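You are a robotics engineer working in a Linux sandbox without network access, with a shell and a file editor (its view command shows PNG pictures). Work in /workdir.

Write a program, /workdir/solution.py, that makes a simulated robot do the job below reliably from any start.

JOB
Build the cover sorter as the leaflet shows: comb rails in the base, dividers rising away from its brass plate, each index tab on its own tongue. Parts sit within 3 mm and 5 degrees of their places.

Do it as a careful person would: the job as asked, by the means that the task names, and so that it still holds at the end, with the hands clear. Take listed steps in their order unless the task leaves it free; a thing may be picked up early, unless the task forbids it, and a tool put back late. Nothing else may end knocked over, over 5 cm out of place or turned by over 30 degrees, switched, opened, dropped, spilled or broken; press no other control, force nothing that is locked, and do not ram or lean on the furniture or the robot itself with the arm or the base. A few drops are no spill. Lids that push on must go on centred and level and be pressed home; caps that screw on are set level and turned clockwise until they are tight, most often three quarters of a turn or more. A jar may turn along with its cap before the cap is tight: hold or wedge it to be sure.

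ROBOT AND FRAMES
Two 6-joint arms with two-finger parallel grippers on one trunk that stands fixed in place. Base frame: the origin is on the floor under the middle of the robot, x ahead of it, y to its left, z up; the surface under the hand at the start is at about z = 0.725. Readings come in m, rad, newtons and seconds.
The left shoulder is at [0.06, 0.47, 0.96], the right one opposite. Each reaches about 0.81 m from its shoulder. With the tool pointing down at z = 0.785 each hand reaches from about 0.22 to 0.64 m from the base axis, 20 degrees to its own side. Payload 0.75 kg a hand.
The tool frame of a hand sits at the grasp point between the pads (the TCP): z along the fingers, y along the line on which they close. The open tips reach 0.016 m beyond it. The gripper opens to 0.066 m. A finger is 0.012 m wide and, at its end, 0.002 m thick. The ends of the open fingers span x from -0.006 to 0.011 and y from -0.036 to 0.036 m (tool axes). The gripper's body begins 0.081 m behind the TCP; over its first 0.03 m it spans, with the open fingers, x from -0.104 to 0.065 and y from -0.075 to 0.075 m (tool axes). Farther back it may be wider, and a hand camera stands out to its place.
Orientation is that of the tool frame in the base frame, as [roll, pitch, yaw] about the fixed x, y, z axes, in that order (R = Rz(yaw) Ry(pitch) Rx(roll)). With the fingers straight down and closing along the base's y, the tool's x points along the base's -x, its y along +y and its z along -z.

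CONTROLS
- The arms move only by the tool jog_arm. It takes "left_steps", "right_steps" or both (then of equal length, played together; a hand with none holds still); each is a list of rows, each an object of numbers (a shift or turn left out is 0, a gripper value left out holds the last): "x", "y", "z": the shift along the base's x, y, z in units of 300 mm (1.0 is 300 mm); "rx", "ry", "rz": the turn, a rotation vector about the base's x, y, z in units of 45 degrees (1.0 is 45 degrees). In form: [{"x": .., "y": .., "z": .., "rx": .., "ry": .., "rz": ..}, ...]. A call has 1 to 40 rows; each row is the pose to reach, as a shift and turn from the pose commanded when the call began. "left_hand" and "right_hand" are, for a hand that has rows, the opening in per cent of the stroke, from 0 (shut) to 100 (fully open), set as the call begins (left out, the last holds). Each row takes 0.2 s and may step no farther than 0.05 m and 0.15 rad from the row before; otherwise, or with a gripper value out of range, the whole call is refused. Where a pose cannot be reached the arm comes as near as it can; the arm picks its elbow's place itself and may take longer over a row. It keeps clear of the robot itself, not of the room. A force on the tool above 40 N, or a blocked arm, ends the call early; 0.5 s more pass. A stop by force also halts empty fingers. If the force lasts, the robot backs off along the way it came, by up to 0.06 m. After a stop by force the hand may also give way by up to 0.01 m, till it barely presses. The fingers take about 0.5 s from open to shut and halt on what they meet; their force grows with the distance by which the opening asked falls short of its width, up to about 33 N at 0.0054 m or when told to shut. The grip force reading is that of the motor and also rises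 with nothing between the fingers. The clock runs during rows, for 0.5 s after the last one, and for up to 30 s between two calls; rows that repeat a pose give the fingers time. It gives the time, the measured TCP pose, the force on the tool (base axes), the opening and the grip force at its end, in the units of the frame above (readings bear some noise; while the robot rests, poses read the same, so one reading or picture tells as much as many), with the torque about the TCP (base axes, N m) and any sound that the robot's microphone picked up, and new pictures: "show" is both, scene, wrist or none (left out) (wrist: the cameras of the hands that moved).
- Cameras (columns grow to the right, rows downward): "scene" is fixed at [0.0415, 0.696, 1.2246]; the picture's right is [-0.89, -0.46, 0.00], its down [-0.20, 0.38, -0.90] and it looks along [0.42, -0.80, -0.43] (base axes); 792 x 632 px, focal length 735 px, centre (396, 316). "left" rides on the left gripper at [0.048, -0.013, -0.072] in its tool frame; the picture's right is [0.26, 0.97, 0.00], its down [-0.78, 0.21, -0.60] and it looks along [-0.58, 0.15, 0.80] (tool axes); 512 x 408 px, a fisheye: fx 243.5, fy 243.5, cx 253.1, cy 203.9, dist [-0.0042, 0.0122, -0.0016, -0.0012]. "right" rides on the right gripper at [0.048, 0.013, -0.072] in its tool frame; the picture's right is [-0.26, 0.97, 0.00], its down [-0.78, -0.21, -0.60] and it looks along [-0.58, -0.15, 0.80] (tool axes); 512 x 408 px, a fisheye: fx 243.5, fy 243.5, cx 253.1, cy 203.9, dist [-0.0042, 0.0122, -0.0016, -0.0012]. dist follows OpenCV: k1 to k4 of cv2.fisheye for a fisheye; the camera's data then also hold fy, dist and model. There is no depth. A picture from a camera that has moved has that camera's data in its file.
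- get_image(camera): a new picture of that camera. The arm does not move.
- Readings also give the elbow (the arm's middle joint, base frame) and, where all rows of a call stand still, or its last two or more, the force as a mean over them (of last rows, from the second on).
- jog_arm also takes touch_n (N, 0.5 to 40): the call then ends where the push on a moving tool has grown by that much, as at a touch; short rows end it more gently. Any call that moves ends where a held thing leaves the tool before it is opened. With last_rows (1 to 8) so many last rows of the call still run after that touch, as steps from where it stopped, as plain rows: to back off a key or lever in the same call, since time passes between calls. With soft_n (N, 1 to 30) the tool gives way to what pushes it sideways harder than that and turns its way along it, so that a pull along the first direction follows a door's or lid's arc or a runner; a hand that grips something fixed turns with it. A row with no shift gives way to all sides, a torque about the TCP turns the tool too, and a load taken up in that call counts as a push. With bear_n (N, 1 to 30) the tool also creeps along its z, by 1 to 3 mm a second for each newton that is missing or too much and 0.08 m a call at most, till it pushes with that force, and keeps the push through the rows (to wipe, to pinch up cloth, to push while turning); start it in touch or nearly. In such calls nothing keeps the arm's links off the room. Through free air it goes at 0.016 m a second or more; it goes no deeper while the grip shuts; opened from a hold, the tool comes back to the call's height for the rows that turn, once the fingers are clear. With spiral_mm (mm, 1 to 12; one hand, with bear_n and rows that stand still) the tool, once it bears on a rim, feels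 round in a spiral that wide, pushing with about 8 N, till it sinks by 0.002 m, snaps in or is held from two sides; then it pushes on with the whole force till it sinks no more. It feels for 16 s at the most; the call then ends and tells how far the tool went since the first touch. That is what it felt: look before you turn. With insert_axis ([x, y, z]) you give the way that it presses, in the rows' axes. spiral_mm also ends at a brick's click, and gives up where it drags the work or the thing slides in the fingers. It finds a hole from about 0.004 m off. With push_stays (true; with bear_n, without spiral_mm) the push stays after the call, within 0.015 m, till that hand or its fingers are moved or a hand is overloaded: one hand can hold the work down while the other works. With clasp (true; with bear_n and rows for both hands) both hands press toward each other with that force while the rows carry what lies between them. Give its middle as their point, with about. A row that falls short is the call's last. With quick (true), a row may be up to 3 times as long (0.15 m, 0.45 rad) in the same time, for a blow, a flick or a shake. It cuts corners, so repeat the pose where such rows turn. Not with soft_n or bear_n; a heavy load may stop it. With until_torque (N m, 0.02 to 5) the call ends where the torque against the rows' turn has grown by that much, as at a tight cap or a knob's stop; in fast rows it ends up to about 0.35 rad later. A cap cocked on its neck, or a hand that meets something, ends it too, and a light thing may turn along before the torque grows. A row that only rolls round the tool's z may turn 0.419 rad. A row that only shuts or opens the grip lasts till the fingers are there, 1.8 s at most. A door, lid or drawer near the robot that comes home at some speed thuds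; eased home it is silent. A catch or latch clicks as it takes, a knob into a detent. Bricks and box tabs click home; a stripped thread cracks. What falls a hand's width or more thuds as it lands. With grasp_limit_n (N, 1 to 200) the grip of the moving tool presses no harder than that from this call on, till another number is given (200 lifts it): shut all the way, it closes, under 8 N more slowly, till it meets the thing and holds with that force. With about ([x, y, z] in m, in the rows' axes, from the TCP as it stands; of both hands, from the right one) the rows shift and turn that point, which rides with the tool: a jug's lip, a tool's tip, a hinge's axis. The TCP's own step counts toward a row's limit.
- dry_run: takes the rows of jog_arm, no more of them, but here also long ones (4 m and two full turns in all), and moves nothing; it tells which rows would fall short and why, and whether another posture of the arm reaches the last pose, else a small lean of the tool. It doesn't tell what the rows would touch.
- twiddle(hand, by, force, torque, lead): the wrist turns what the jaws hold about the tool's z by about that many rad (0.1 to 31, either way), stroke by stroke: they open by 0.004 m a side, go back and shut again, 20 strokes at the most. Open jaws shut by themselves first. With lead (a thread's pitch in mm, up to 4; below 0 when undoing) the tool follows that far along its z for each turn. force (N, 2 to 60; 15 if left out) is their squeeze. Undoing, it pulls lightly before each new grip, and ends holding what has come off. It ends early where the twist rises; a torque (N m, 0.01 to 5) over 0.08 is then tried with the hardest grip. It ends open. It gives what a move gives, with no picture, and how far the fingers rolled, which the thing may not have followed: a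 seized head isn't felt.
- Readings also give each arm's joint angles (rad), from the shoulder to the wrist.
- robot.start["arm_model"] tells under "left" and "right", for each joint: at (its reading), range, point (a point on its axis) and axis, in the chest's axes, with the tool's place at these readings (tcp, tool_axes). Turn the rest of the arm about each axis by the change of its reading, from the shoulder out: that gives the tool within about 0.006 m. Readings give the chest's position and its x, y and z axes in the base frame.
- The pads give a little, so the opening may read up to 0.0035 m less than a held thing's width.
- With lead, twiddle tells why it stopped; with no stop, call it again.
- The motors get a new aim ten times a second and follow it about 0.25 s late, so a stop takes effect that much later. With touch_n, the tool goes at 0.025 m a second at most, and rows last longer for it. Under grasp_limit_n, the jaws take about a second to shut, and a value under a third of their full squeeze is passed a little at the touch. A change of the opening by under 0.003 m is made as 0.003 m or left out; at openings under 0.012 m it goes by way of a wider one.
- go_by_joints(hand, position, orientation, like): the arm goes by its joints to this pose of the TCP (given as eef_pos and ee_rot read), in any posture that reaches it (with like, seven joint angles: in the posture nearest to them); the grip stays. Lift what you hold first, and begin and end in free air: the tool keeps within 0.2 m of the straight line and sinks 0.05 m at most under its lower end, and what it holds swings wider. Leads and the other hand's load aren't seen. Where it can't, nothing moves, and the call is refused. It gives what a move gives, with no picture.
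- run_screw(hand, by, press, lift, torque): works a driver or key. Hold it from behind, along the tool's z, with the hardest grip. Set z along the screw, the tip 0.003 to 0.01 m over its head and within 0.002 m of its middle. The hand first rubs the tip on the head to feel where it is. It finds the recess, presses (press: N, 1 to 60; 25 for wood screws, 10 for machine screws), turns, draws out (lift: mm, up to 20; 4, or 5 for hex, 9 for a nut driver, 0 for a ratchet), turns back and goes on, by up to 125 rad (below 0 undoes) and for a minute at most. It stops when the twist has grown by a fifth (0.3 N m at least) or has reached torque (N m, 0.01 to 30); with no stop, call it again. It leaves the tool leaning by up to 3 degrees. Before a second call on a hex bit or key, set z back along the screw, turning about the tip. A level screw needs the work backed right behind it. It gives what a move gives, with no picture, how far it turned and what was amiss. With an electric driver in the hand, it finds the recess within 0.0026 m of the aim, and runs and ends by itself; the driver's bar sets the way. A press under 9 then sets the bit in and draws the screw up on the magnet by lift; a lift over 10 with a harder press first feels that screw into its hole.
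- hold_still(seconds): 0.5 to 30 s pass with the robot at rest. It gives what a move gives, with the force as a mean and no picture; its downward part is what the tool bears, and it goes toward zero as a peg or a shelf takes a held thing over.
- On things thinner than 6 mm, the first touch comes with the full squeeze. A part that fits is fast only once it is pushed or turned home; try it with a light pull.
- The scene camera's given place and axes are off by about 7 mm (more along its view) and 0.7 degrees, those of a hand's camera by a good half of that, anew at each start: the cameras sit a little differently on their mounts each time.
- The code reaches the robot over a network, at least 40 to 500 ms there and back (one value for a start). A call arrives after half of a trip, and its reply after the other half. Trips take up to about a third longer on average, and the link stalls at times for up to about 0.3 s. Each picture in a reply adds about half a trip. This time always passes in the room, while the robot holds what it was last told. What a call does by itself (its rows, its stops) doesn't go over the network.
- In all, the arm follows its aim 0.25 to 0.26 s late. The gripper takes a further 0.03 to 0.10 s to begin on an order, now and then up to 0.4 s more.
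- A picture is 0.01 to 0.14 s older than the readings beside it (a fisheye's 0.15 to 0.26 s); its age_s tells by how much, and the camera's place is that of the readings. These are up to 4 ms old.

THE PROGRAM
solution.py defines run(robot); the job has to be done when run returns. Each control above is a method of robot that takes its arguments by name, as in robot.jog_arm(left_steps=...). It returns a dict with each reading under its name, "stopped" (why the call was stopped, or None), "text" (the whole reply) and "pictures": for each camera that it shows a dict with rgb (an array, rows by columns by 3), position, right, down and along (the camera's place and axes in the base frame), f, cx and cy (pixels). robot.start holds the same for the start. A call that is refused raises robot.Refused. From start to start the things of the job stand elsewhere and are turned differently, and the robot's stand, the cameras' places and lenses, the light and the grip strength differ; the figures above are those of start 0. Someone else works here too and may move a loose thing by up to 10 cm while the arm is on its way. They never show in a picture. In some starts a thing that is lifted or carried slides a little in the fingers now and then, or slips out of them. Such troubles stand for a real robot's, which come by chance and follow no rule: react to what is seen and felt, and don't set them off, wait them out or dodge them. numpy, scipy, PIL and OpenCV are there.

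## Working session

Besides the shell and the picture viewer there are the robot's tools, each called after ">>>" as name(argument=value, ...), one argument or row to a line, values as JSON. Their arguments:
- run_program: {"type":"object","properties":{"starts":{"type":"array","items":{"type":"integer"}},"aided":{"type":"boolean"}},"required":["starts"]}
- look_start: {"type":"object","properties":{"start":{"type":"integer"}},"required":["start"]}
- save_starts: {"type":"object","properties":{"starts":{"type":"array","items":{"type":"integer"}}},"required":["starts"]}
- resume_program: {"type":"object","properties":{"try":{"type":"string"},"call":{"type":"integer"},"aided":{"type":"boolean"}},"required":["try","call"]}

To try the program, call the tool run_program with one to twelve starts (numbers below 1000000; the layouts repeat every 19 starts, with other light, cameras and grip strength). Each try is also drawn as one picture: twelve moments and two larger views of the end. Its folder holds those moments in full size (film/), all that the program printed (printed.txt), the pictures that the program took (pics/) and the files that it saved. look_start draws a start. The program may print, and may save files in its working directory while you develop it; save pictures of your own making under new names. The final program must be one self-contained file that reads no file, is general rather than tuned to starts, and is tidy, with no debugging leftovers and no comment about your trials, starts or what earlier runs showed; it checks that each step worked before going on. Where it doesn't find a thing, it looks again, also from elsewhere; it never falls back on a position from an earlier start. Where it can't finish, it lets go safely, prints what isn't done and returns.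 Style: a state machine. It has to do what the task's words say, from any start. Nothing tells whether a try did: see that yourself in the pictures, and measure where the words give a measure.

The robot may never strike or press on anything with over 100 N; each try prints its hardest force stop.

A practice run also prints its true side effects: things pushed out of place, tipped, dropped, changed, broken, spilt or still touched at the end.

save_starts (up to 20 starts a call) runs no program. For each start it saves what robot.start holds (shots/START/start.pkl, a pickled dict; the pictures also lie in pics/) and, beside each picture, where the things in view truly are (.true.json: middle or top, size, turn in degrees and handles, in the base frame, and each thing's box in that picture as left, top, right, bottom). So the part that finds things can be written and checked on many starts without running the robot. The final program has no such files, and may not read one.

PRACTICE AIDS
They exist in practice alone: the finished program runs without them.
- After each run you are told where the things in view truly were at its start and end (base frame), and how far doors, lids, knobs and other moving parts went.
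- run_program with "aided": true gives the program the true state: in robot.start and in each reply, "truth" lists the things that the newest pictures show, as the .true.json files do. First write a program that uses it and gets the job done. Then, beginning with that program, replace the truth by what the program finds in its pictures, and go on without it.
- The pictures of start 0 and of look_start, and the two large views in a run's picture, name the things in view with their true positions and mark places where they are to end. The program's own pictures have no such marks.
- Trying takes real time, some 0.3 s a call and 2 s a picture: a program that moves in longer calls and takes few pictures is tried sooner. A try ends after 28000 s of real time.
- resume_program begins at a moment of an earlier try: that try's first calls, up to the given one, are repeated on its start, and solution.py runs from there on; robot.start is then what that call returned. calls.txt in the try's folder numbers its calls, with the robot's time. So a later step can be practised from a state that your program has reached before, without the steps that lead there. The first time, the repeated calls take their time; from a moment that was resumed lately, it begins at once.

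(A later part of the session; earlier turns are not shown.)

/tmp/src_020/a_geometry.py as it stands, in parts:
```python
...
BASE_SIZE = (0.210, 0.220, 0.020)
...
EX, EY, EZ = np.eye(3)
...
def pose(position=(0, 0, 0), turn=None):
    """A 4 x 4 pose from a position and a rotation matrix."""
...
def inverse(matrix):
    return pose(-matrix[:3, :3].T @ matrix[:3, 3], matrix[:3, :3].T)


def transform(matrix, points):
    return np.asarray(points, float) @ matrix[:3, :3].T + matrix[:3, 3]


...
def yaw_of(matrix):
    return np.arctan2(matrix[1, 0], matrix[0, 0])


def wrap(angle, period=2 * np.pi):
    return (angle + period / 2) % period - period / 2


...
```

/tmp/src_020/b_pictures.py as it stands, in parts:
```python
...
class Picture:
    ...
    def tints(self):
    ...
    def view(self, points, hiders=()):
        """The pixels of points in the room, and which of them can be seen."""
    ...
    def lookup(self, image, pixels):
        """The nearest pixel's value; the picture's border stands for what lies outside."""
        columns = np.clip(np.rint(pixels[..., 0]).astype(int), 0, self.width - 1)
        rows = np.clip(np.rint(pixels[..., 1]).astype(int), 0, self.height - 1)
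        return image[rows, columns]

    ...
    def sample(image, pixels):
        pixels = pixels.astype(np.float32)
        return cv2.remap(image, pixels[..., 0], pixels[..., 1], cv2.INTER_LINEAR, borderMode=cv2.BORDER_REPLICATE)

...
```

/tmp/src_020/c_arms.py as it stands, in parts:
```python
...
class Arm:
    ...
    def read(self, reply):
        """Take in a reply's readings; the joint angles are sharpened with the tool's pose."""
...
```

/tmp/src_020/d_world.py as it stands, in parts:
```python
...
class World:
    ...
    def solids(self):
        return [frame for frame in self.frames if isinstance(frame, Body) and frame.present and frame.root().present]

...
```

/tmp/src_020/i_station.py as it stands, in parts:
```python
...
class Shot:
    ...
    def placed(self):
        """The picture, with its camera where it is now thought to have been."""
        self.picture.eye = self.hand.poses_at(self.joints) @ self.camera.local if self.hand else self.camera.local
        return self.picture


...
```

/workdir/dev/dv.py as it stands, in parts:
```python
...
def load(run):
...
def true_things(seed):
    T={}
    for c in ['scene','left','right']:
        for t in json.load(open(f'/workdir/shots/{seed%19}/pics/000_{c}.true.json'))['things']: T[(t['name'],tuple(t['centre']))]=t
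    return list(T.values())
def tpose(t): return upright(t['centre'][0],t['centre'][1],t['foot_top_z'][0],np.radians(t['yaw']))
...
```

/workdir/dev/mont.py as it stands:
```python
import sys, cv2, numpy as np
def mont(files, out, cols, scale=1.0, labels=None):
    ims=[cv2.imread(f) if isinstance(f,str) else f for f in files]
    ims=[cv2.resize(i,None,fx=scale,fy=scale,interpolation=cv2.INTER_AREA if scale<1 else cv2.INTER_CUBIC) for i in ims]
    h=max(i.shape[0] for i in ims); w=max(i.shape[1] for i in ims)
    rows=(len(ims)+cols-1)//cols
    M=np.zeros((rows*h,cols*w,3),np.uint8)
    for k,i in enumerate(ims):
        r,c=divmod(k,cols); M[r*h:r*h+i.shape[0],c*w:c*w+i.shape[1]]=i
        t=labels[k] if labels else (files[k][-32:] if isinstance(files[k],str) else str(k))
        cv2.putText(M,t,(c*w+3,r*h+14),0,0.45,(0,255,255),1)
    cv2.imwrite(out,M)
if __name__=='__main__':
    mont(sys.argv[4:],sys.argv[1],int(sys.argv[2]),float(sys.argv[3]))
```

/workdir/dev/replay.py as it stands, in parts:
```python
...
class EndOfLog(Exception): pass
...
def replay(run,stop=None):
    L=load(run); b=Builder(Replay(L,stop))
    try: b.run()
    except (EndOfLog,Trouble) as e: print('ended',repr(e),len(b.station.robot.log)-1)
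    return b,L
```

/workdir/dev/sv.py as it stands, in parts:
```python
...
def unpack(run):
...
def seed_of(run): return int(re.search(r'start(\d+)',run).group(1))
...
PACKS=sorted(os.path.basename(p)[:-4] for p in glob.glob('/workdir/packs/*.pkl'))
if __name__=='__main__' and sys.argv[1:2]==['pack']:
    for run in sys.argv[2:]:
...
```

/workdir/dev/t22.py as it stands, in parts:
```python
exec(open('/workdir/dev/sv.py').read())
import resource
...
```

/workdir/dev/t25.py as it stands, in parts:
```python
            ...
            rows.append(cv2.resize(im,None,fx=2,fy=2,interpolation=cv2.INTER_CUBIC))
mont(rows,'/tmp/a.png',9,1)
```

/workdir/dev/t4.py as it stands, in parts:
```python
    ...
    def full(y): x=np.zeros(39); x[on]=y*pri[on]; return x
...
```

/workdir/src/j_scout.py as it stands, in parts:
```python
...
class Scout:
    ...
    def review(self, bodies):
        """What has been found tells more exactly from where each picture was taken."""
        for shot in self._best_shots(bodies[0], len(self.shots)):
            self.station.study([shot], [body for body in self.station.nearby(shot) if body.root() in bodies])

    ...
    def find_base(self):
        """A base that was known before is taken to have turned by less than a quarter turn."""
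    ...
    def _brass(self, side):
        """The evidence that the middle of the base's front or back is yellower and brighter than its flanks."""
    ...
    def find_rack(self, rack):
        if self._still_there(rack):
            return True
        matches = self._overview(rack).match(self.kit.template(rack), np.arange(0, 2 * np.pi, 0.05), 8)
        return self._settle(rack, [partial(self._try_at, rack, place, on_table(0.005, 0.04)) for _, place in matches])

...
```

>>> run_program(
  starts=[21,44,26,65,29,70],
  aided=true,
)

```text
start 21: the program ran to its end; ended at 1302 s after 586 calls; force stops 0; side effects: none; picture: runs/020_start21/film.png
truly, at the start (base frame, m): sorter base middle [0.453, 0.043, 0.735], turned -92.0 degrees; comb rail middle [0.44, 0.257, 0.759], turned 0.0 degrees; comb rail middle [0.44, 0.213, 0.759], turned 0.0 degrees; plywood divider middle [0.354, -0.249, 0.763], turned -76.0 degrees; plywood divider middle [0.317, -0.258, 0.773], turned -76.0 degrees; red index tab middle [0.599, 0.177, 0.738], turned -95.0 degrees; plywood divider middle [0.428, -0.23, 0.779], turned -76.0 degrees; orange index tab middle [0.545, 0.341, 0.738], turned 51.0 degrees; plywood divider middle [0.501, -0.211, 0.784], turned -76.0 degrees; yellow index tab middle [0.308, 0.35, 0.738], turned 8.0 degrees; plywood divider middle [0.391, -0.239, 0.79], turned -76.0 degrees; green index tab middle [0.549, 0.477, 0.738], turned 33.0 degrees; plywood divider middle [0.538, -0.201, 0.795], turned -76.0 degrees; blue index tab middle [0.3, 0.174, 0.738], turned 126.0 degrees; plywood divider middle [0.465, -0.22, 0.801], turned -76.0 degrees; purple index tab middle [0.443, 0.35, 0.738], turned 169.0 degrees
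truly, at the end (base frame, m): sorter base middle [0.38, 0.067, 0.735], turned -91.0 degrees; comb rail middle [0.382, 0.155, 0.761], turned 179.0 degrees; comb rail middle [0.379, -0.021, 0.761], turned 179.0 degrees; plywood divider middle [0.296, 0.069, 0.773], turned -91.0 degrees; plywood divider middle [0.324, 0.068, 0.783], turned -91.0 degrees; red index tab middle [0.325, 0.137, 0.825], turned 89.0 degrees; plywood divider middle [0.352, 0.067, 0.789], turned -91.0 degrees; orange index tab middle [0.353, 0.109, 0.836], turned -91.0 degrees; plywood divider middle [0.38, 0.067, 0.794], turned -91.0 degrees; yellow index tab middle [0.381, 0.08, 0.847], turned 89.0 degrees; plywood divider middle [0.408, 0.066, 0.8], turned -91.0 degrees; green index tab middle [0.408, 0.052, 0.858], turned -91.0 degrees; plywood divider middle [0.436, 0.066, 0.805], turned -91.0 degrees; blue index tab middle [0.435, 0.023, 0.869], turned -91.0 degrees; plywood divider middle [0.464, 0.066, 0.811], turned -91.0 degrees; purple index tab middle [0.463, -0.005, 0.88], turned -91.0 degrees
wall 1877 cpu 194 MB 365

start 44: the program ran to its end; ended at 1315 s after 519 calls; force stops 0; side effects: none; picture: runs/020_start44/film.png
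truly, at the start (base frame, m): sorter base middle [0.402, -0.04, 0.735], turned -90.0 degrees; comb rail middle [0.386, 0.158, 0.759], turned -4.0 degrees; comb rail middle [0.383, 0.114, 0.759], turned -4.0 degrees; plywood divider middle [0.338, -0.287, 0.763], turned -104.0 degrees; plywood divider middle [0.301, -0.278, 0.773], turned -104.0 degrees; red index tab middle [0.34, 0.346, 0.738], turned 136.0 degrees; plywood divider middle [0.411, -0.306, 0.779], turned -104.0 degrees; orange index tab middle [0.483, 0.282, 0.738], turned 177.0 degrees; plywood divider middle [0.485, -0.325, 0.784], turned -104.0 degrees; yellow index tab middle [0.539, 0.288, 0.738], turned 4.0 degrees; plywood divider middle [0.374, -0.297, 0.79], turned -104.0 degrees; green index tab middle [0.313, 0.243, 0.738], turned 121.0 degrees; plywood divider middle [0.522, -0.334, 0.795], turned -104.0 degrees; blue index tab middle [0.523, 0.193, 0.738], turned -76.0 degrees; plywood divider middle [0.448, -0.315, 0.801], turned -104.0 degrees; purple index tab middle [0.5, 0.346, 0.738], turned -84.0 degrees
truly, at the end (base frame, m): sorter base middle [0.332, -0.03, 0.735], turned -89.0 degrees; comb rail middle [0.331, 0.059, 0.761], turned -179.0 degrees; comb rail middle [0.333, -0.117, 0.761], turned -179.0 degrees; plywood divider middle [0.338, -0.287, 0.763], turned -104.0 degrees; plywood divider middle [0.276, -0.03, 0.783], turned -89.0 degrees; red index tab middle [0.34, 0.346, 0.738], turned 136.0 degrees; plywood divider middle [0.304, -0.029, 0.789], turned -89.0 degrees; orange index tab middle [0.483, 0.282, 0.738], turned 177.0 degrees; plywood divider middle [0.332, -0.029, 0.794], turned -89.0 degrees; yellow index tab middle [0.539, 0.288, 0.738], turned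 4.0 degrees; plywood divider middle [0.36, -0.029, 0.8], turned -89.0 degrees; green index tab middle [0.313, 0.243, 0.738], turned 121.0 degrees; plywood divider middle [0.388, -0.028, 0.805], turned -89.0 degrees; blue index tab middle [0.523, 0.193, 0.738], turned -76.0 degrees; plywood divider middle [0.416, -0.028, 0.811], turned -89.0 degrees; purple index tab middle [0.5, 0.346, 0.738], turned -84.0 degrees
carry: the base is not where it should be
choose: no hand can move the divider 1
choose: no hand can move the divider 1
choose: no hand can move the divider 1
choose: no hand can move the divider 1
choose: no hand can move the divider 1
choose: no hand can move the divider 1
choose: no hand can move the divider 1
choose: no hand can move the divider 1
not done: the divider 1 is not in its place
not done: the green tab is not in its place
not done: the blue tab is not in its place
not done: the purple tab is not in its place
not done: the red tab is not in its place
not done: the orange tab is not in its place
not done: the yellow tab is not in its place
wall 1652 cpu 173 MB 329

start 26: the program ran to its end; ended at 1306 s after 613 calls; force stops 0; side effects: none; picture: runs/020_start26/film.png
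truly, at the start (base frame, m): sorter base middle [0.481, -0.005, 0.735], turned -84.0 degrees; comb rail middle [0.426, 0.233, 0.759], turned 10.0 degrees; comb rail middle [0.434, 0.19, 0.759], turned 10.0 degrees; plywood divider middle [0.396, -0.266, 0.763], turned -110.0 degrees; plywood divider middle [0.36, -0.253, 0.773], turned -110.0 degrees; red index tab middle [0.51, 0.432, 0.738], turned -8.0 degrees; plywood divider middle [0.467, -0.292, 0.779], turned -110.0 degrees; orange index tab middle [0.573, 0.274, 0.738], turned 177.0 degrees; plywood divider middle [0.539, -0.317, 0.784], turned -110.0 degrees; yellow index tab middle [0.639, 0.341, 0.738], turned -133.0 degrees; plywood divider middle [0.431, -0.279, 0.79], turned -110.0 degrees; green index tab middle [0.275, 0.028, 0.738], turned -55.0 degrees; plywood divider middle [0.575, -0.33, 0.795], turned -110.0 degrees; blue index tab middle [0.378, 0.301, 0.738], turned -82.0 degrees; plywood divider middle [0.503, -0.305, 0.801], turned -110.0 degrees; purple index tab middle [0.289, 0.352, 0.738], turned 18.0 degrees
truly, at the end (base frame, m): sorter base middle [0.361, 0.044, 0.735], turned -83.0 degrees; comb rail middle [0.373, -0.044, 0.761], turned 7.0 degrees; comb rail middle [0.35, 0.131, 0.761], turned 7.0 degrees; plywood divider middle [0.278, 0.034, 0.773], turned -83.0 degrees; plywood divider middle [0.306, 0.037, 0.783], turned -83.0 degrees; red index tab middle [0.297, 0.106, 0.825], turned -83.0 degrees; plywood divider middle [0.334, 0.041, 0.789], turned -83.0 degrees; orange index tab middle [0.329, 0.083, 0.836], turned 97.0 degrees; plywood divider middle [0.362, 0.043, 0.794], turned -83.0 degrees; yellow index tab middle [0.36, 0.057, 0.847], turned 97.0 degrees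; plywood divider middle [0.389, 0.048, 0.8], turned -83.0 degrees; green index tab middle [0.391, 0.033, 0.858], turned 97.0 degrees; plywood divider middle [0.417, 0.051, 0.805], turned -83.0 degrees; blue index tab middle [0.423, 0.01, 0.869], turned 97.0 degrees; plywood divider middle [0.445, 0.054, 0.811], turned -83.0 degrees; purple index tab middle [0.454, -0.016, 0.88], turned 97.0 degrees
wall 1911 cpu 196 MB 343

start 65: the program ran to its end; ended at 1252 s after 621 calls; force stops 0; side effects: none; picture: runs/020_start65/film.png
truly, at the start (base frame, m): sorter base middle [0.427, 0.004, 0.735], turned -91.0 degrees; comb rail middle [0.382, 0.285, 0.759], turned -2.0 degrees; comb rail middle [0.381, 0.241, 0.759], turned -2.0 degrees; plywood divider middle [0.351, -0.227, 0.763], turned -89.0 degrees; plywood divider middle [0.313, -0.228, 0.773], turned -89.0 degrees; red index tab middle [0.536, 0.212, 0.738], turned 86.0 degrees; plywood divider middle [0.427, -0.226, 0.779], turned -89.0 degrees; orange index tab middle [0.238, 0.289, 0.738], turned -145.0 degrees; plywood divider middle [0.503, -0.225, 0.784], turned -89.0 degrees; yellow index tab middle [0.615, 0.365, 0.738], turned -64.0 degrees; plywood divider middle [0.389, -0.227, 0.79], turned -89.0 degrees; green index tab middle [0.327, 0.354, 0.738], turned 112.0 degrees; plywood divider middle [0.541, -0.224, 0.795], turned -89.0 degrees; blue index tab middle [0.549, 0.439, 0.738], turned 55.0 degrees; plywood divider middle [0.465, -0.225, 0.801], turned -89.0 degrees; purple index tab middle [0.362, 0.176, 0.738], turned -159.0 degrees
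truly, at the end (base frame, m): sorter base middle [0.37, 0.078, 0.735], turned -90.0 degrees; comb rail middle [0.37, 0.166, 0.761], turned -180.0 degrees; comb rail middle [0.37, -0.01, 0.761], turned -180.0 degrees; plywood divider middle [0.286, 0.078, 0.773], turned -90.0 degrees; plywood divider middle [0.314, 0.078, 0.783], turned -90.0 degrees; red index tab middle [0.314, 0.148, 0.825], turned -90.0 degrees; plywood divider middle [0.342, 0.078, 0.789], turned -90.0 degrees; orange index tab middle [0.342, 0.12, 0.836], turned 90.0 degrees; plywood divider middle [0.37, 0.078, 0.794], turned -90.0 degrees; yellow index tab middle [0.37, 0.091, 0.847], turned -90.0 degrees; plywood divider middle [0.398, 0.078, 0.8], turned -90.0 degrees; green index tab middle [0.398, 0.064, 0.858], turned 90.0 degrees; plywood divider middle [0.426, 0.078, 0.805], turned -90.0 degrees; blue index tab middle [0.426, 0.037, 0.869], turned 90.0 degrees; plywood divider middle [0.454, 0.078, 0.811], turned -90.0 degrees; purple index tab middle [0.454, 0.008, 0.88], turned -90.0 degrees
wall 1794 cpu 192 MB 336

start 29: the program ran to its end; ended at 1673 s after 781 calls; force stops 0; side effects: none; picture: runs/020_start29/film.png
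truly, at the start (base frame, m): sorter base middle [0.422, -0.071, 0.735], turned -3.0 degrees; comb rail middle [0.401, 0.133, 0.759], turned 8.0 degrees; comb rail middle [0.407, 0.089, 0.759], turned 8.0 degrees; plywood divider middle [0.33, -0.326, 0.763], turned -91.0 degrees; plywood divider middle [0.292, -0.325, 0.773], turned -91.0 degrees; red index tab middle [0.635, 0.171, 0.738], turned -128.0 degrees; plywood divider middle [0.406, -0.327, 0.779], turned -91.0 degrees; orange index tab middle [0.277, 0.183, 0.738], turned 73.0 degrees; plywood divider middle [0.482, -0.329, 0.784], turned -91.0 degrees; yellow index tab middle [0.461, 0.308, 0.738], turned -87.0 degrees; plywood divider middle [0.368, -0.327, 0.79], turned -91.0 degrees; green index tab middle [0.581, 0.159, 0.738], turned -168.0 degrees; plywood divider middle [0.52, -0.33, 0.795], turned -91.0 degrees; blue index tab middle [0.436, 0.197, 0.738], turned 73.0 degrees; plywood divider middle [0.444, -0.328, 0.801], turned -91.0 degrees; purple index tab middle [0.495, 0.246, 0.738], turned -49.0 degrees
truly, at the end (base frame, m): sorter base middle [0.379, -0.063, 0.735], turned 8.0 degrees; comb rail middle [0.466, -0.052, 0.761], turned 98.0 degrees; comb rail middle [0.291, -0.075, 0.761], turned -82.0 degrees; plywood divider middle [0.368, 0.02, 0.773], turned -172.0 degrees; plywood divider middle [0.371, -0.008, 0.783], turned -172.0 degrees; red index tab middle [0.44, 0.002, 0.825], turned -172.0 degrees; plywood divider middle [0.374, -0.035, 0.789], turned -172.0 degrees; orange index tab middle [0.416, -0.03, 0.836], turned -173.0 degrees; plywood divider middle [0.378, -0.064, 0.795], turned -172.0 degrees; yellow index tab middle [0.393, -0.064, 0.847], turned 7.0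 degrees; plywood divider middle [0.383, -0.091, 0.8], turned -172.0 degrees; green index tab middle [0.369, -0.093, 0.858], turned -172.0 degrees; plywood divider middle [0.386, -0.118, 0.805], turned -172.0 degrees; blue index tab middle [0.345, -0.124, 0.869], turned -173.0 degrees; plywood divider middle [0.389, -0.146, 0.811], turned -172.0 degrees; purple index tab middle [0.32, -0.155, 0.88], turned -172.0 degrees
survey: the brass plate is not found
survey: the brass plate is not found
survey: the brass plate is not found
survey: the brass plate is not found
survey: the brass plate is not found
wall 2206 cpu 245 MB 356

start 70: the program ran to its end; ended at 1312 s after 624 calls; force stops 0; side effects: none; picture: runs/020_start70/film.png
truly, at the start (base frame, m): sorter base middle [0.458, -0.057, 0.735], turned -88.0 degrees; comb rail middle [0.444, 0.197, 0.759], turned 13.0 degrees; comb rail middle [0.454, 0.154, 0.759], turned 13.0 degrees; plywood divider middle [0.339, -0.344, 0.763], turned -81.0 degrees; plywood divider middle [0.302, -0.349, 0.773], turned -81.0 degrees; red index tab middle [0.602, 0.114, 0.738], turned -101.0 degrees; plywood divider middle [0.414, -0.332, 0.779], turned -81.0 degrees; orange index tab middle [0.601, 0.205, 0.738], turned 43.0 degrees; plywood divider middle [0.489, -0.32, 0.784], turned -81.0 degrees; yellow index tab middle [0.488, 0.374, 0.738], turned 59.0 degrees; plywood divider middle [0.377, -0.338, 0.79], turned -81.0 degrees; green index tab middle [0.494, 0.313, 0.738], turned -8.0 degrees; plywood divider middle [0.527, -0.315, 0.795], turned -81.0 degrees; blue index tab middle [0.546, 0.364, 0.738], turned 81.0 degrees; plywood divider middle [0.452, -0.326, 0.801], turned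 -81.0 degrees; purple index tab middle [0.291, -0.035, 0.738], turned -114.0 degrees
truly, at the end (base frame, m): sorter base middle [0.369, 0.004, 0.735], turned -92.0 degrees; comb rail middle [0.373, 0.092, 0.761], turned 178.0 degrees; comb rail middle [0.366, -0.084, 0.761], turned -2.0 degrees; plywood divider middle [0.285, 0.008, 0.773], turned -92.0 degrees; plywood divider middle [0.313, 0.007, 0.783], turned -92.0 degrees; red index tab middle [0.316, 0.076, 0.825], turned -92.0 degrees; plywood divider middle [0.341, 0.005, 0.789], turned -92.0 degrees; orange index tab middle [0.343, 0.047, 0.836], turned 88.0 degrees; plywood divider middle [0.369, 0.004, 0.794], turned -92.0 degrees; yellow index tab middle [0.37, 0.017, 0.847], turned 88.0 degrees; plywood divider middle [0.397, 0.003, 0.8], turned -92.0 degrees; green index tab middle [0.397, -0.011, 0.858], turned 88.0 degrees; plywood divider middle [0.425, 0.003, 0.805], turned -92.0 degrees; blue index tab middle [0.423, -0.039, 0.869], turned -92.0 degrees; plywood divider middle [0.453, 0.002, 0.811], turned -92.0 degrees; purple index tab middle [0.45, -0.069, 0.88], turned -92.0 degrees
wall 1908 cpu 191 MB 325
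```

```bash
cd /workdir; export OMP_NUM_THREADS=1; python dev/judge.py runs/020_* 2>&1 | tail -8; grep -E "CHOOSE|DRAW|TROUBLE|SURVEY" runs/020_start44/trace.txt | cut -c1-150 | head -24; cat dev/rs.py dev/replay.py; grep -n -B6 -A3 "CARRY TROUBLE" runs/020_start44/trace.txt | cut -c1-260
```

```text
runs/020_start21 OK yel3:1.3/0 blu5:1.1/0 red1:1.0/0 maxtilt 0
runs/020_start26 OK div3:1.5/0 blu5:1.5/0 pur6:1.4/0 maxtilt 0
runs/020_start29 BAD pur6:218.6/0 red1:178.8/0 blu5:139.8/0 maxtilt 2
runs/020_start44 BAD pur6:474.1/0 yel3:383.7/0 ora2:339.1/0 maxtilt 2
runs/020_start65 OK yel3:1.0/0 blu5:1.0/0 div5:0.5/0 maxtilt 0
runs/020_start70 OK div5:1.3/0 div6:1.2/0 blu5:1.2/0 maxtilt 0
23 86 SURVEY -> CHOOSE base [403.4 -43.0 724.9] -90.7
23 86 CHOOSE -> APPROACH comb rail left grip 89 cost 1.8 home False goal [404.4 45.0 737.0] -1
38 138 CARRY TROUBLE Trouble('the base is not where it should be')
39 140 RECOVER -> SURVEY 
47 166 SURVEY -> CARRY base [333.6 -31.9 725.0] -90.1
71 215 RELEASE -> CHOOSE rest [0.1 -0.1 -0.0] [13.5 0.0 0.8] ERR[1.4 -0.4 -0.1]
71 215 CHOOSE -> APPROACH comb rail right grip 125 cost 0.3 home True goal [333.6 -121.0 737.1] -0
103 297 RELEASE -> CHOOSE rest [0.4 0.1 0.0] [-7.8 0.1 -0.7] ERR[-1.6 0.2 -0.1]
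103 297 CHOOSE -> APPROACH comb rail left grip 108 cost 0.1 home True goal [334.0 56.5 736.9] 0
144 391 RELEASE -> CHOOSE rest [-0.1 -0.1 -0.1] [-2.6 -0.1 0.1] ERR[0.9 -0.1 0.0]
144 391 CHOOSE -> APPROACH divider 7 right grip 108 cost 0.1 home True goal [417.9 -32.8 745.3] -90
186 482 RELEASE -> CHOOSE rest [-0.1 0.1 0.1] [0.5 -0.0 4.4] ERR[2.0 -0.1 0.2]
186 482 CHOOSE -> APPROACH divider 6 right grip 143 cost 0.9 home True goal [389.8 -32.5 745.1] -90
228 570 RELEASE -> CHOOSE rest [-0.7 0.0 0.1] [-2.2 -0.1 4.6] ERR[1.4 0.0 0.7]
228 570 CHOOSE -> APPROACH divider 5 right grip 105 cost 0.9 home True goal [361.7 -32.2 745.0] -90
268 655 RELEASE -> CHOOSE rest [0.4 0.1 0.2] [-3.7 0.1 2.2] ERR[1.4 0.1 0.3]
268 655 CHOOSE -> APPROACH divider 4 right grip 86 cost 0.9 home True goal [333.7 -31.8 745.0] -90
308 741 RELEASE -> CHOOSE rest [-0.5 0.3 0.1] [-5.4 -0.1 4.7] ERR[0.6 0.3 0.6]
308 741 CHOOSE -> APPROACH divider 3 right grip 143 cost 0.8 home True goal [305.6 -31.5 744.8] -90
350 833 RELEASE -> CHOOSE rest [-0.2 -0.4 0.1] [-7.7 -0.1 0.1] ERR[-0.2 -0.4 -0.0]
350 833 CHOOSE -> APPROACH divider 2 right grip 105 cost 1.0 home True goal [277.3 -31.7 744.7] -90
385 909 RELEASE -> CHOOSE rest [0.3 0.1 0.1] [-3.8 0.1 2.0] ERR[0.2 -0.0 0.3]
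385 909 CHOOSE TROUBLE Trouble('no hand can move the divider 1')
385 909 RECOVER -> SURVEY 
# offline: replay a run's log with current src and tracing; python dev/rs.py RUN [stop] > trace
import sys
exec(open('/workdir/dev/dv.py').read()); exec(open('/workdir/dev/trace.py').read()); exec(open('/workdir/dev/replay.py').read())
t=time.time(); b,L=replay(sys.argv[1],int(sys.argv[2]) if len(sys.argv)>2 else None); print('\n'.join(TR)); print('cpu',time.time()-t)
# offline replay of a logged run with the current sources: exec after dv.py
class EndOfLog(Exception): pass
class Replay:
    class Refused(Exception): pass
    def __init__(s,L,stop=None): s.L=L; s.start=L[0][2]; s.log=[L[0]]; s.stop=stop or len(L)
    def __getattr__(s,name):
        def call(**k):
            if len(s.log)>=s.stop: raise EndOfLog()
            e=s.L[len(s.log)]
            if e[0]!=name or ('show' in e[1])!=('show' in k): raise EndOfLog('diverged at %d: %s vs %s'%(len(s.log),e[0],name))
            s.log.append(e)
            if 'refused' in e[2]: raise s.Refused(e[2]['refused'])
            return e[2]
        return call
def replay(run,stop=None):
    L=load(run); b=Builder(Replay(L,stop))
    try: b.run()
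    except (EndOfLog,Trouble) as e: print('ended',repr(e),len(b.station.robot.log)-1)
    return b,L
38-28 110       fit railR:86/502+s89/208 base:98/172+s79/325 drack:s96/165 rail:91/179+s86/80 d1:s88/125 d2:s82/140 d3:s89/146 d4:s94/157 d5:s95/159 d6:s97/173 d7:s94/181 red:90/30+s100/21 green:97/45 blue:s93/15 rail:78/250+s90/100
39-32 118 APPROACH -> GRASP tool off [-0.6 0.7 -0.1] [-1.3 2.5 2.3] w 20.4
40-33 120 GRASP -> LIFT tool off [-0.5 0.0 0.2] [-0.0 3.1 0.1] w 5.1
41-35 124       fit base:27/140+s20/325 railR:100/57+s97/35 drack:s96/165 rail:90/183+s86/23 d1:s92/125 d2:s82/140 d3:s90/146 d4:s94/157 d5:s94/159 d6:s97/173 d7:s94/181 red:62/27+s100/21 green:57/40 blue:s93/15 rail:89/195+s85/85
42-35 124 LIFT -> CARRY tool off [-0.7 -0.2 0.3] [-2.8 5.5 -3.8] w 5.1
43-38 138       fit railR:96/90+s76/13 drack:50/69+s96/164 rail:91/216+s87/62 d1:80/40+s92/125 d2:80/47+s84/140 d3:69/23+s91/146 d4:s94/157 d5:66/34+s94/159 d6:s96/173 d7:62/14+s94/181 green:82/31 base!:26/237+s31/325 rail:86/190+s93/101
44:38 138 CARRY TROUBLE Trouble('the base is not where it should be')
45-39 140 RECOVER -> SURVEY 
46-47 166       fit base:100/130
47-47 166       fit base:85/108
```

```bash
cd /workdir && export OMP_NUM_THREADS=1; cat > /tmp/r.py <<'E'
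exec(open('/workdir/dev/dv.py').read()); exec(open('/workdir/dev/replay.py').read())
ims=[]
_ff=Scout.find_front
def ff(s):
    try: r=_ff(s)
    finally:
        base=s.kit.base; allshots=s.shots
        for k,sh in enumerate(allshots):
            s.shots=[sh]; e=[round(float(s._brass(side)),1) for side in(-1,1)]; print(k,sh.hand.name,e,np.round(transform(inverse(base.pose()),sh.placed().eye[:3,3]),2))
            if k>=8 and len(ims)<4: ims.append(sh.picture.rgb[...,::-1].copy())
        s.shots=allshots; print([s._brass(side) for side in(-1,1)],np.degrees(yaw_of(base.pose())))
    raise EndOfLog()
Scout.find_front=ff
b,L=replay('020_start29'); mont(ims,'/tmp/a.png',2,1.3)
E
python /tmp/r.py
```

```text
0 left [0.0, 0.0] [ 0.14 -0.11  0.37]
1 left [0.1, 0.0] [ 0.2  -0.17  0.36]
2 left [0.0, 0.0] [ 0.07 -0.21  0.35]
3 left [0.0, 0.0] [ 0.02 -0.37  0.35]
4 left [0.2, 0.0] [ 0.11 -0.41  0.37]
5 right [0.0, 0.0] [0.11 0.03 0.4 ]
6 right [0.0, 2.1] [0.08 0.19 0.42]
7 right [0.0, 0.5] [-0.01  0.15  0.43]
8 right [0.0, 2.1] [-0.03  0.35  0.21]
9 left [2.5, 0.0] [-0.01 -0.26  0.15]
10 right [0.0, -3.6] [-0.02  0.3   0.21]
11 left [0.8, 0.0] [-0.   -0.26  0.16]
[np.float64(2.4883449077606197), np.float64(2.0787894725799556)] 176.9390812040794
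ended EndOfLog() 33
```

View /tmp/a.png

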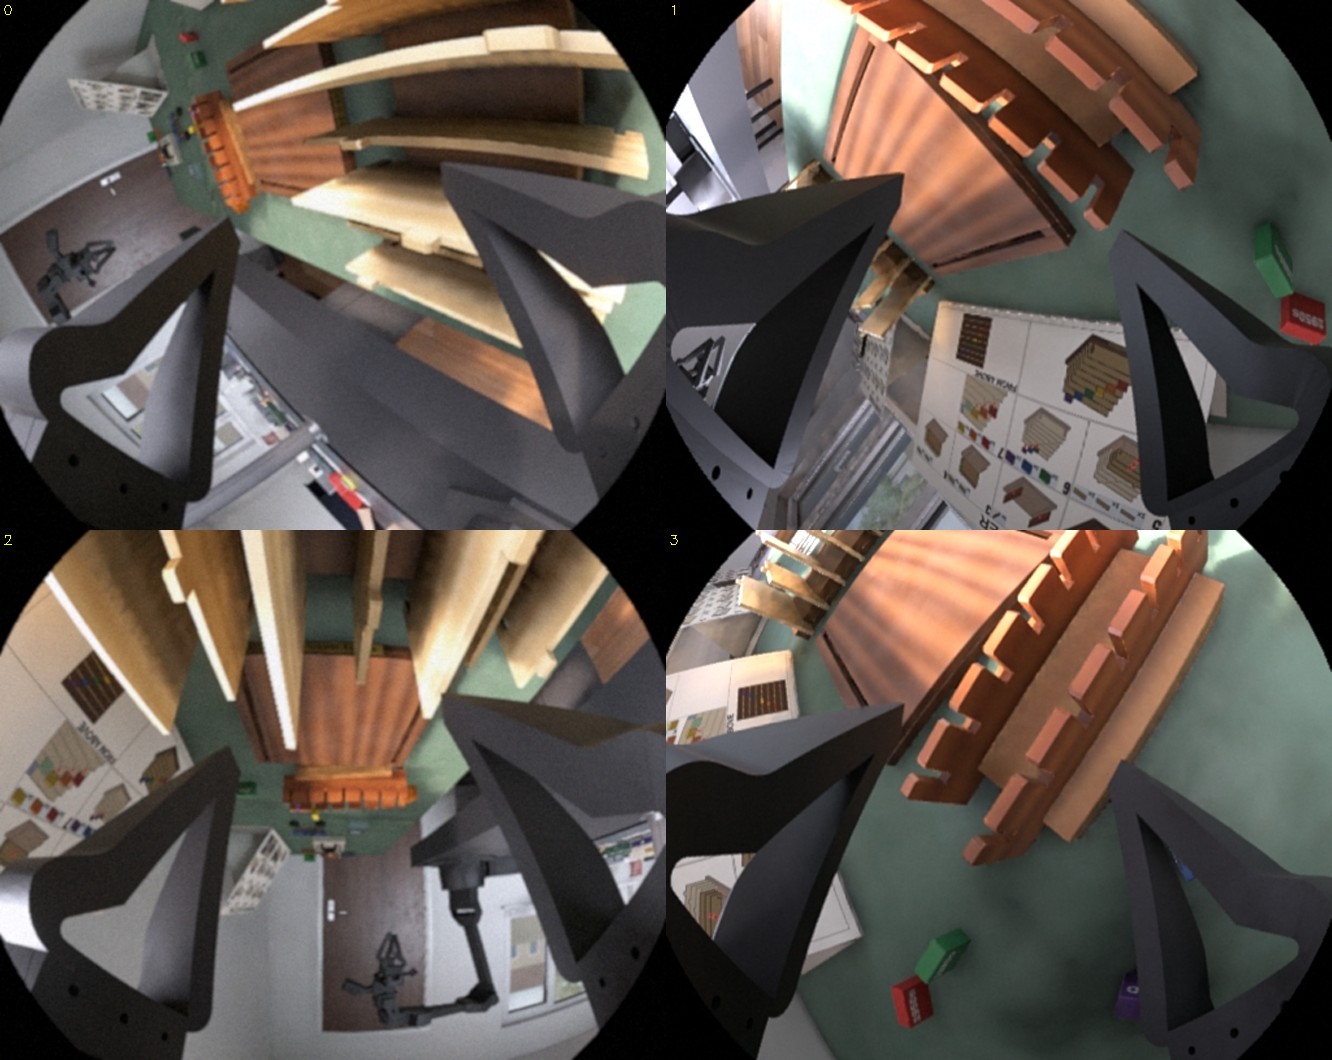

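```bash
cd /workdir && export OMP_NUM_THREADS=1; cat > /tmp/r.py <<'E'
exec(open('/workdir/dev/dv.py').read()); exec(open('/workdir/dev/replay.py').read())
ims=[]; N=[0]; keep=[]
_ff=Scout.find_front
def strip(s,sh,side):
    base=s.kit.base; xs=np.linspace(-.11,.11,440); zs=np.linspace(.026,-.006,64)
    P=transform(base.pose(),(xs[None,:,None]*EX*-side+zs[:,None,None]*EZ+EY*side*.111).reshape(-1,3)); p=sh.placed()
    u,seen=p.view(P,s.world.solids()); im=p.sample(p.rgb[...,::-1].copy(),u.reshape(64,440,2)); im=np.clip(im*1.6,0,255).astype(np.uint8)
    im[(~seen.reshape(64,440))&((np.indices((64,440)).sum(0)%6)==0)]=(255,0,0); return im
def ff(s):
    r=_ff(s); allshots=s.shots
    for k,sh in enumerate(allshots):
        side=int(np.sign(transform(inverse(s.kit.base.pose()),sh.placed().eye[:3,3])[1]))
        s.shots=[sh]; e=s._brass(side)
        if k>=8 or k==6:
            im=strip(s,sh,side); cv2.putText(im,'%d %s %.1f'%(k,sh.hand.name[0],e),(300,12),0,.45,(255,255,255)); ims.append(im)
    s.shots=allshots; N[0]+=1
    if r or N[0]==6: raise EndOfLog()
    return r
Scout.find_front=ff
b,L=replay('020_start29'); mont(ims,'/tmp/a.png',3,1)
E
python /tmp/r.py
```

```text
survey: the brass plate is not found
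survey: the brass plate is not found
survey: the brass plate is not found
survey: the brass plate is not found
survey: the brass plate is not found
ended EndOfLog() 179
```

View /tmp/a.png

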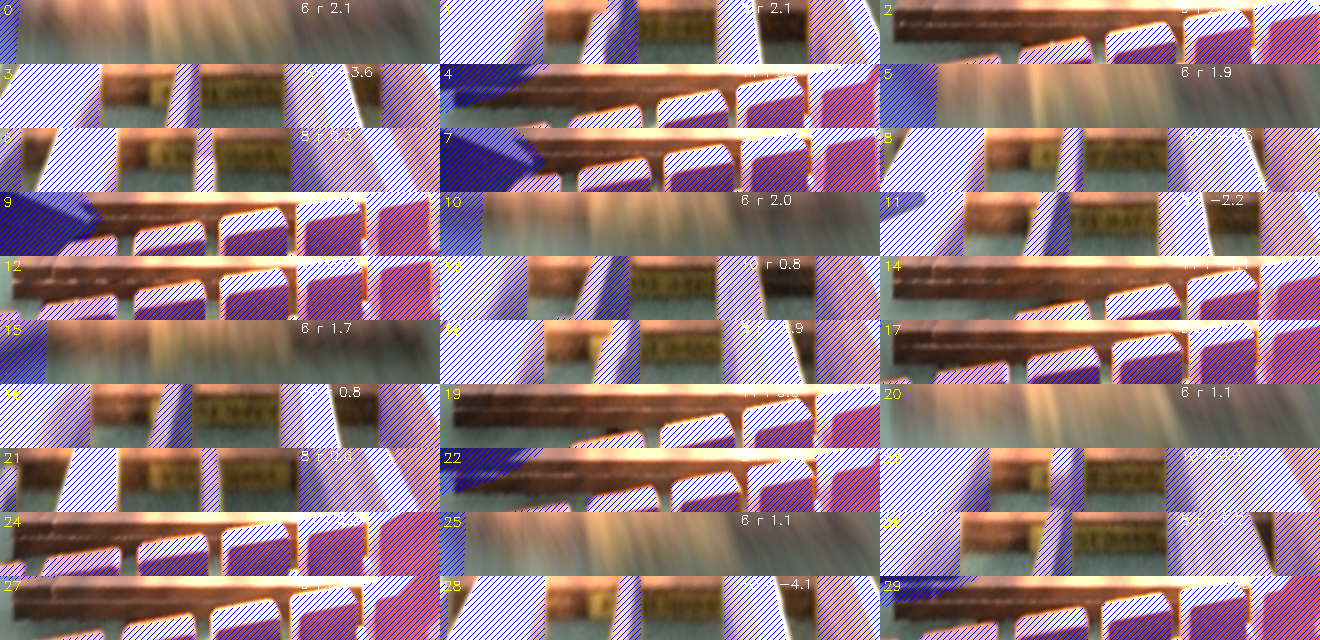

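```bash
cd /workdir && export OMP_NUM_THREADS=1; cat > /tmp/r.py <<'E'
exec(open('/workdir/dev/sv.py').read().split("if __name__")[0]); exec(open('/workdir/dev/replay.py').read())
D=[]
def gather(sc,run):
    true=tpose([t for t in true_things(seed_of(run)) if 'base' in t['name']][0]); front=-1 if abs(wrap(yaw_of(true)-yaw_of(sc.kit.base.pose())))<1 else 1
    along=np.linspace(-0.09,0.09,61)
    for shot in sc.shots:
        for side in(-1,1):
            face=np.array([(x,side*(BASE_SIZE[1]/2+0.001),z) for z in(0.006,0.012) for x in along]); p=shot.placed()
            px,seen=p.view(transform(sc.kit.base.pose(),face),sc.world.solids())
            run_,rise=px[31]-px[29],px[91]-px[30]; h=abs(np.linalg.det((run_,rise)))/(np.linalg.norm(run_)+1e-9)
            if seen.sum()>10: D.append((run,side==front,h,np.tile(along,2)[seen],p.lookup(p.tints(),px)[seen],p.lookup(p.smooth,px)[seen]))
if sys.argv[1]=='0':
    _ff=Scout.find_front
    def ff(s):
        r=_ff(s); gather(s,cur)
        if r: raise EndOfLog()
    Scout.find_front=ff
    for cur in ['020_start29','020_start44','020_start26','020_start65','020_start70']: replay(cur)
    P=PACKS[:10]
else: P=PACKS[10:]
for run in P:
    st,kit,sc=unpack(run); sc.find_base(); [(sc.find_rack(r),sc.review([r])) for r in(kit.rail_rack,kit.divider_rack)]; gather(sc,run)
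pickle.dump(D,open(f'/tmp/br{sys.argv[1]}.pkl','wb'))
E
python /tmp/r.py 0 >/dev/null & python /tmp/r.py 1; wait
cat > /tmp/v.py <<'E'
import pickle,numpy as np,cv2
D=pickle.load(open('/tmp/br0.pkl','rb'))+pickle.load(open('/tmp/br1.pkl','rb'))
ims=[np.full((500,500,3),255,np.uint8) for _ in range(3)]
for run,front,h,x,t,rgb in D:
    m=np.abs(x)<.029; f=np.abs(x)>.042; c=(0,160,255) if front else (160,0,0)
    if m.sum()>8 and h>1.0: cv2.circle(ims[0],tuple((np.median(t[m],0)*(400,-400)+(100,150)).astype(int).tolist()),int(1+h/1.5),c,1)
    if m.sum()>8 and f.sum()>8:
        d=np.median(t[m],0)-np.median(t[f],0)
        if h>1: cv2.circle(ims[1],tuple((d*(400,-400)+(300,150)).astype(int).tolist()),int(1+h/1.5),c,1)
        cv2.circle(ims[2],(int(20+h*70),int(400+d@(1,1)*400)),2,c,1)
for im,o in zip(ims,((100,150),(300,150),(20,400))):
    for k in range(-8,9): cv2.line(im,(o[0]+k*(70 if o[0]==20 else 80),0),(o[0]+k*(70 if o[0]==20 else 80),500),(0,0,0) if k==0 else (220,220,220)); cv2.line(im,(0,o[1]+k*80),(500,o[1]+k*80),(0,0,0) if k==0 else (220,220,220))
cv2.imwrite('/tmp/a.png',np.hstack(ims))
E
python /tmp/v.py
```

```text
(no output)
```

View /tmp/a.png

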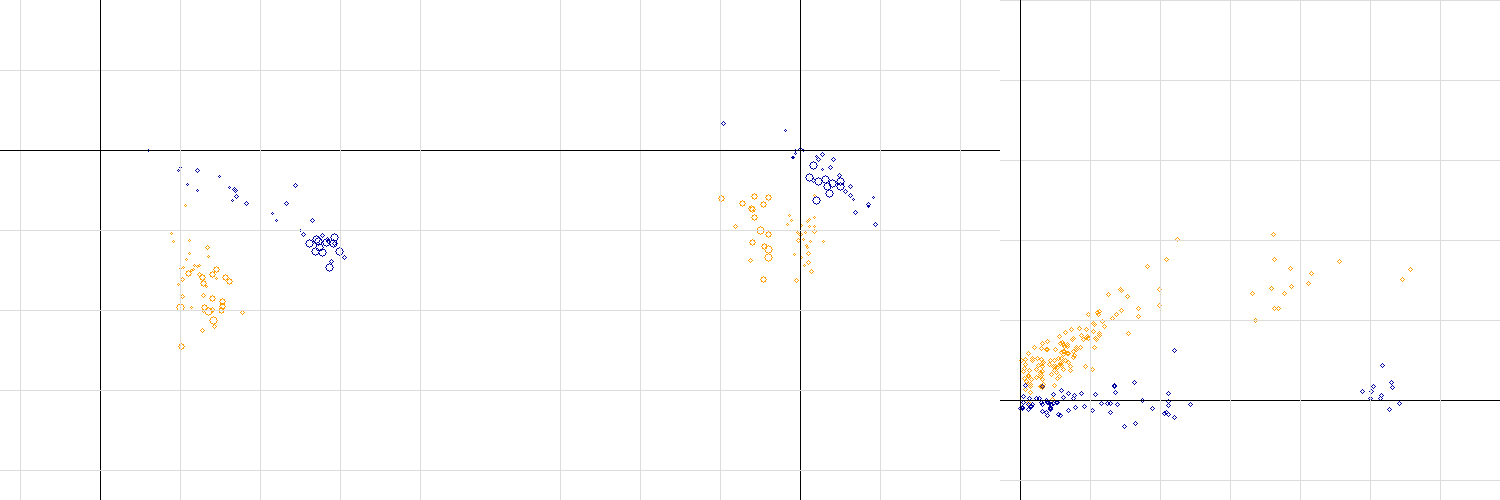

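```bash
cd /workdir && cat > /tmp/v.py <<'E'
import pickle,numpy as np
D=pickle.load(open('/tmp/br0.pkl','rb'))+pickle.load(open('/tmp/br1.pkl','rb'))
for mode in('contrast','mixed'):
    R={}; rows=[]
    for run,front,h,x,t,rgb in D:
        m=np.abs(x)<.029; f=np.abs(x)>.042; y=t@(-.55,-1)
        if m.sum()>10 and (f.sum()>10 or mode=='mixed' and h>2):
            c=np.median(y[m])-(np.median(y[f]) if f.sum()>10 else -.03); e=min(.22,.06+.11*h); rows.append((front,h,c,e))
            R.setdefault(run,[]).append((1 if front else -1)*(c-e/2)*e/.06**2)
    rows=np.array(rows)
    for lo,hi in((0,.5),(.5,1),(1,2),(2,9)):
        print(lo,hi,[(int(k.sum()),round(rows[k,2].mean(),3),round(rows[k,2].std(),3)) for k in[(rows[:,0]==fr)&(rows[:,1]>=lo)&(rows[:,1]<hi) for fr in(1,0)]])
    print(mode,sorted(round(float(sum(v)),1) for v in R.values()),min(min(v) for v in R.values()))
E
python /tmp/v.py
```

```text
0 0.5 [(54, np.float64(0.09), np.float64(0.032)), (31, np.float64(0.002), np.float64(0.012))]
0.5 1 [(51, np.float64(0.137), np.float64(0.035)), (13, np.float64(-0.0), np.float64(0.012))]
1 2 [(27, np.float64(0.214), np.float64(0.045)), (14, np.float64(0.009), np.float64(0.012))]
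2 9 [(17, np.float64(0.27), np.float64(0.048)), (21, np.float64(0.039), np.float64(0.029))]
contrast [0.6, 1.4, 1.5, 2.6, 4.1, 4.3, 4.5, 6.7, 7.8, 8.0, 9.0, 10.0, 10.4, 11.1, 11.6, 12.1, 12.3, 12.5, 13.3, 13.6, 13.6, 13.9, 14.2, 14.3, 14.5, 15.7, 17.2, 17.6, 17.9, 18.9, 19.8, 20.2, 20.5, 21.0, 21.6, 21.7, 22.4, 22.6, 24.8, 27.0, 27.7, 205.2] -1.3985761220335367
0 0.5 [(54, np.float64(0.09), np.float64(0.032)), (31, np.float64(0.002), np.float64(0.012))]
0.5 1 [(51, np.float64(0.137), np.float64(0.035)), (13, np.float64(-0.0), np.float64(0.012))]
1 2 [(27, np.float64(0.214), np.float64(0.045)), (14, np.float64(0.009), np.float64(0.012))]
2 9 [(18, np.float64(0.269), np.float64(0.047)), (22, np.float64(0.03), np.float64(0.05))]
mixed [0.6, 1.4, 1.5, 2.6, 4.1, 4.3, 4.5, 6.7, 7.8, 8.0, 9.0, 10.0, 11.1, 11.6, 12.1, 12.3, 12.5, 13.3, 13.6, 13.6, 13.9, 14.2, 14.3, 14.5, 15.7, 17.2, 17.6, 17.9, 18.9, 19.8, 20.2, 20.5, 21.0, 21.6, 21.7, 22.4, 22.6, 24.8, 26.8, 27.0, 27.7, 213.9] -1.3985761220335367
```

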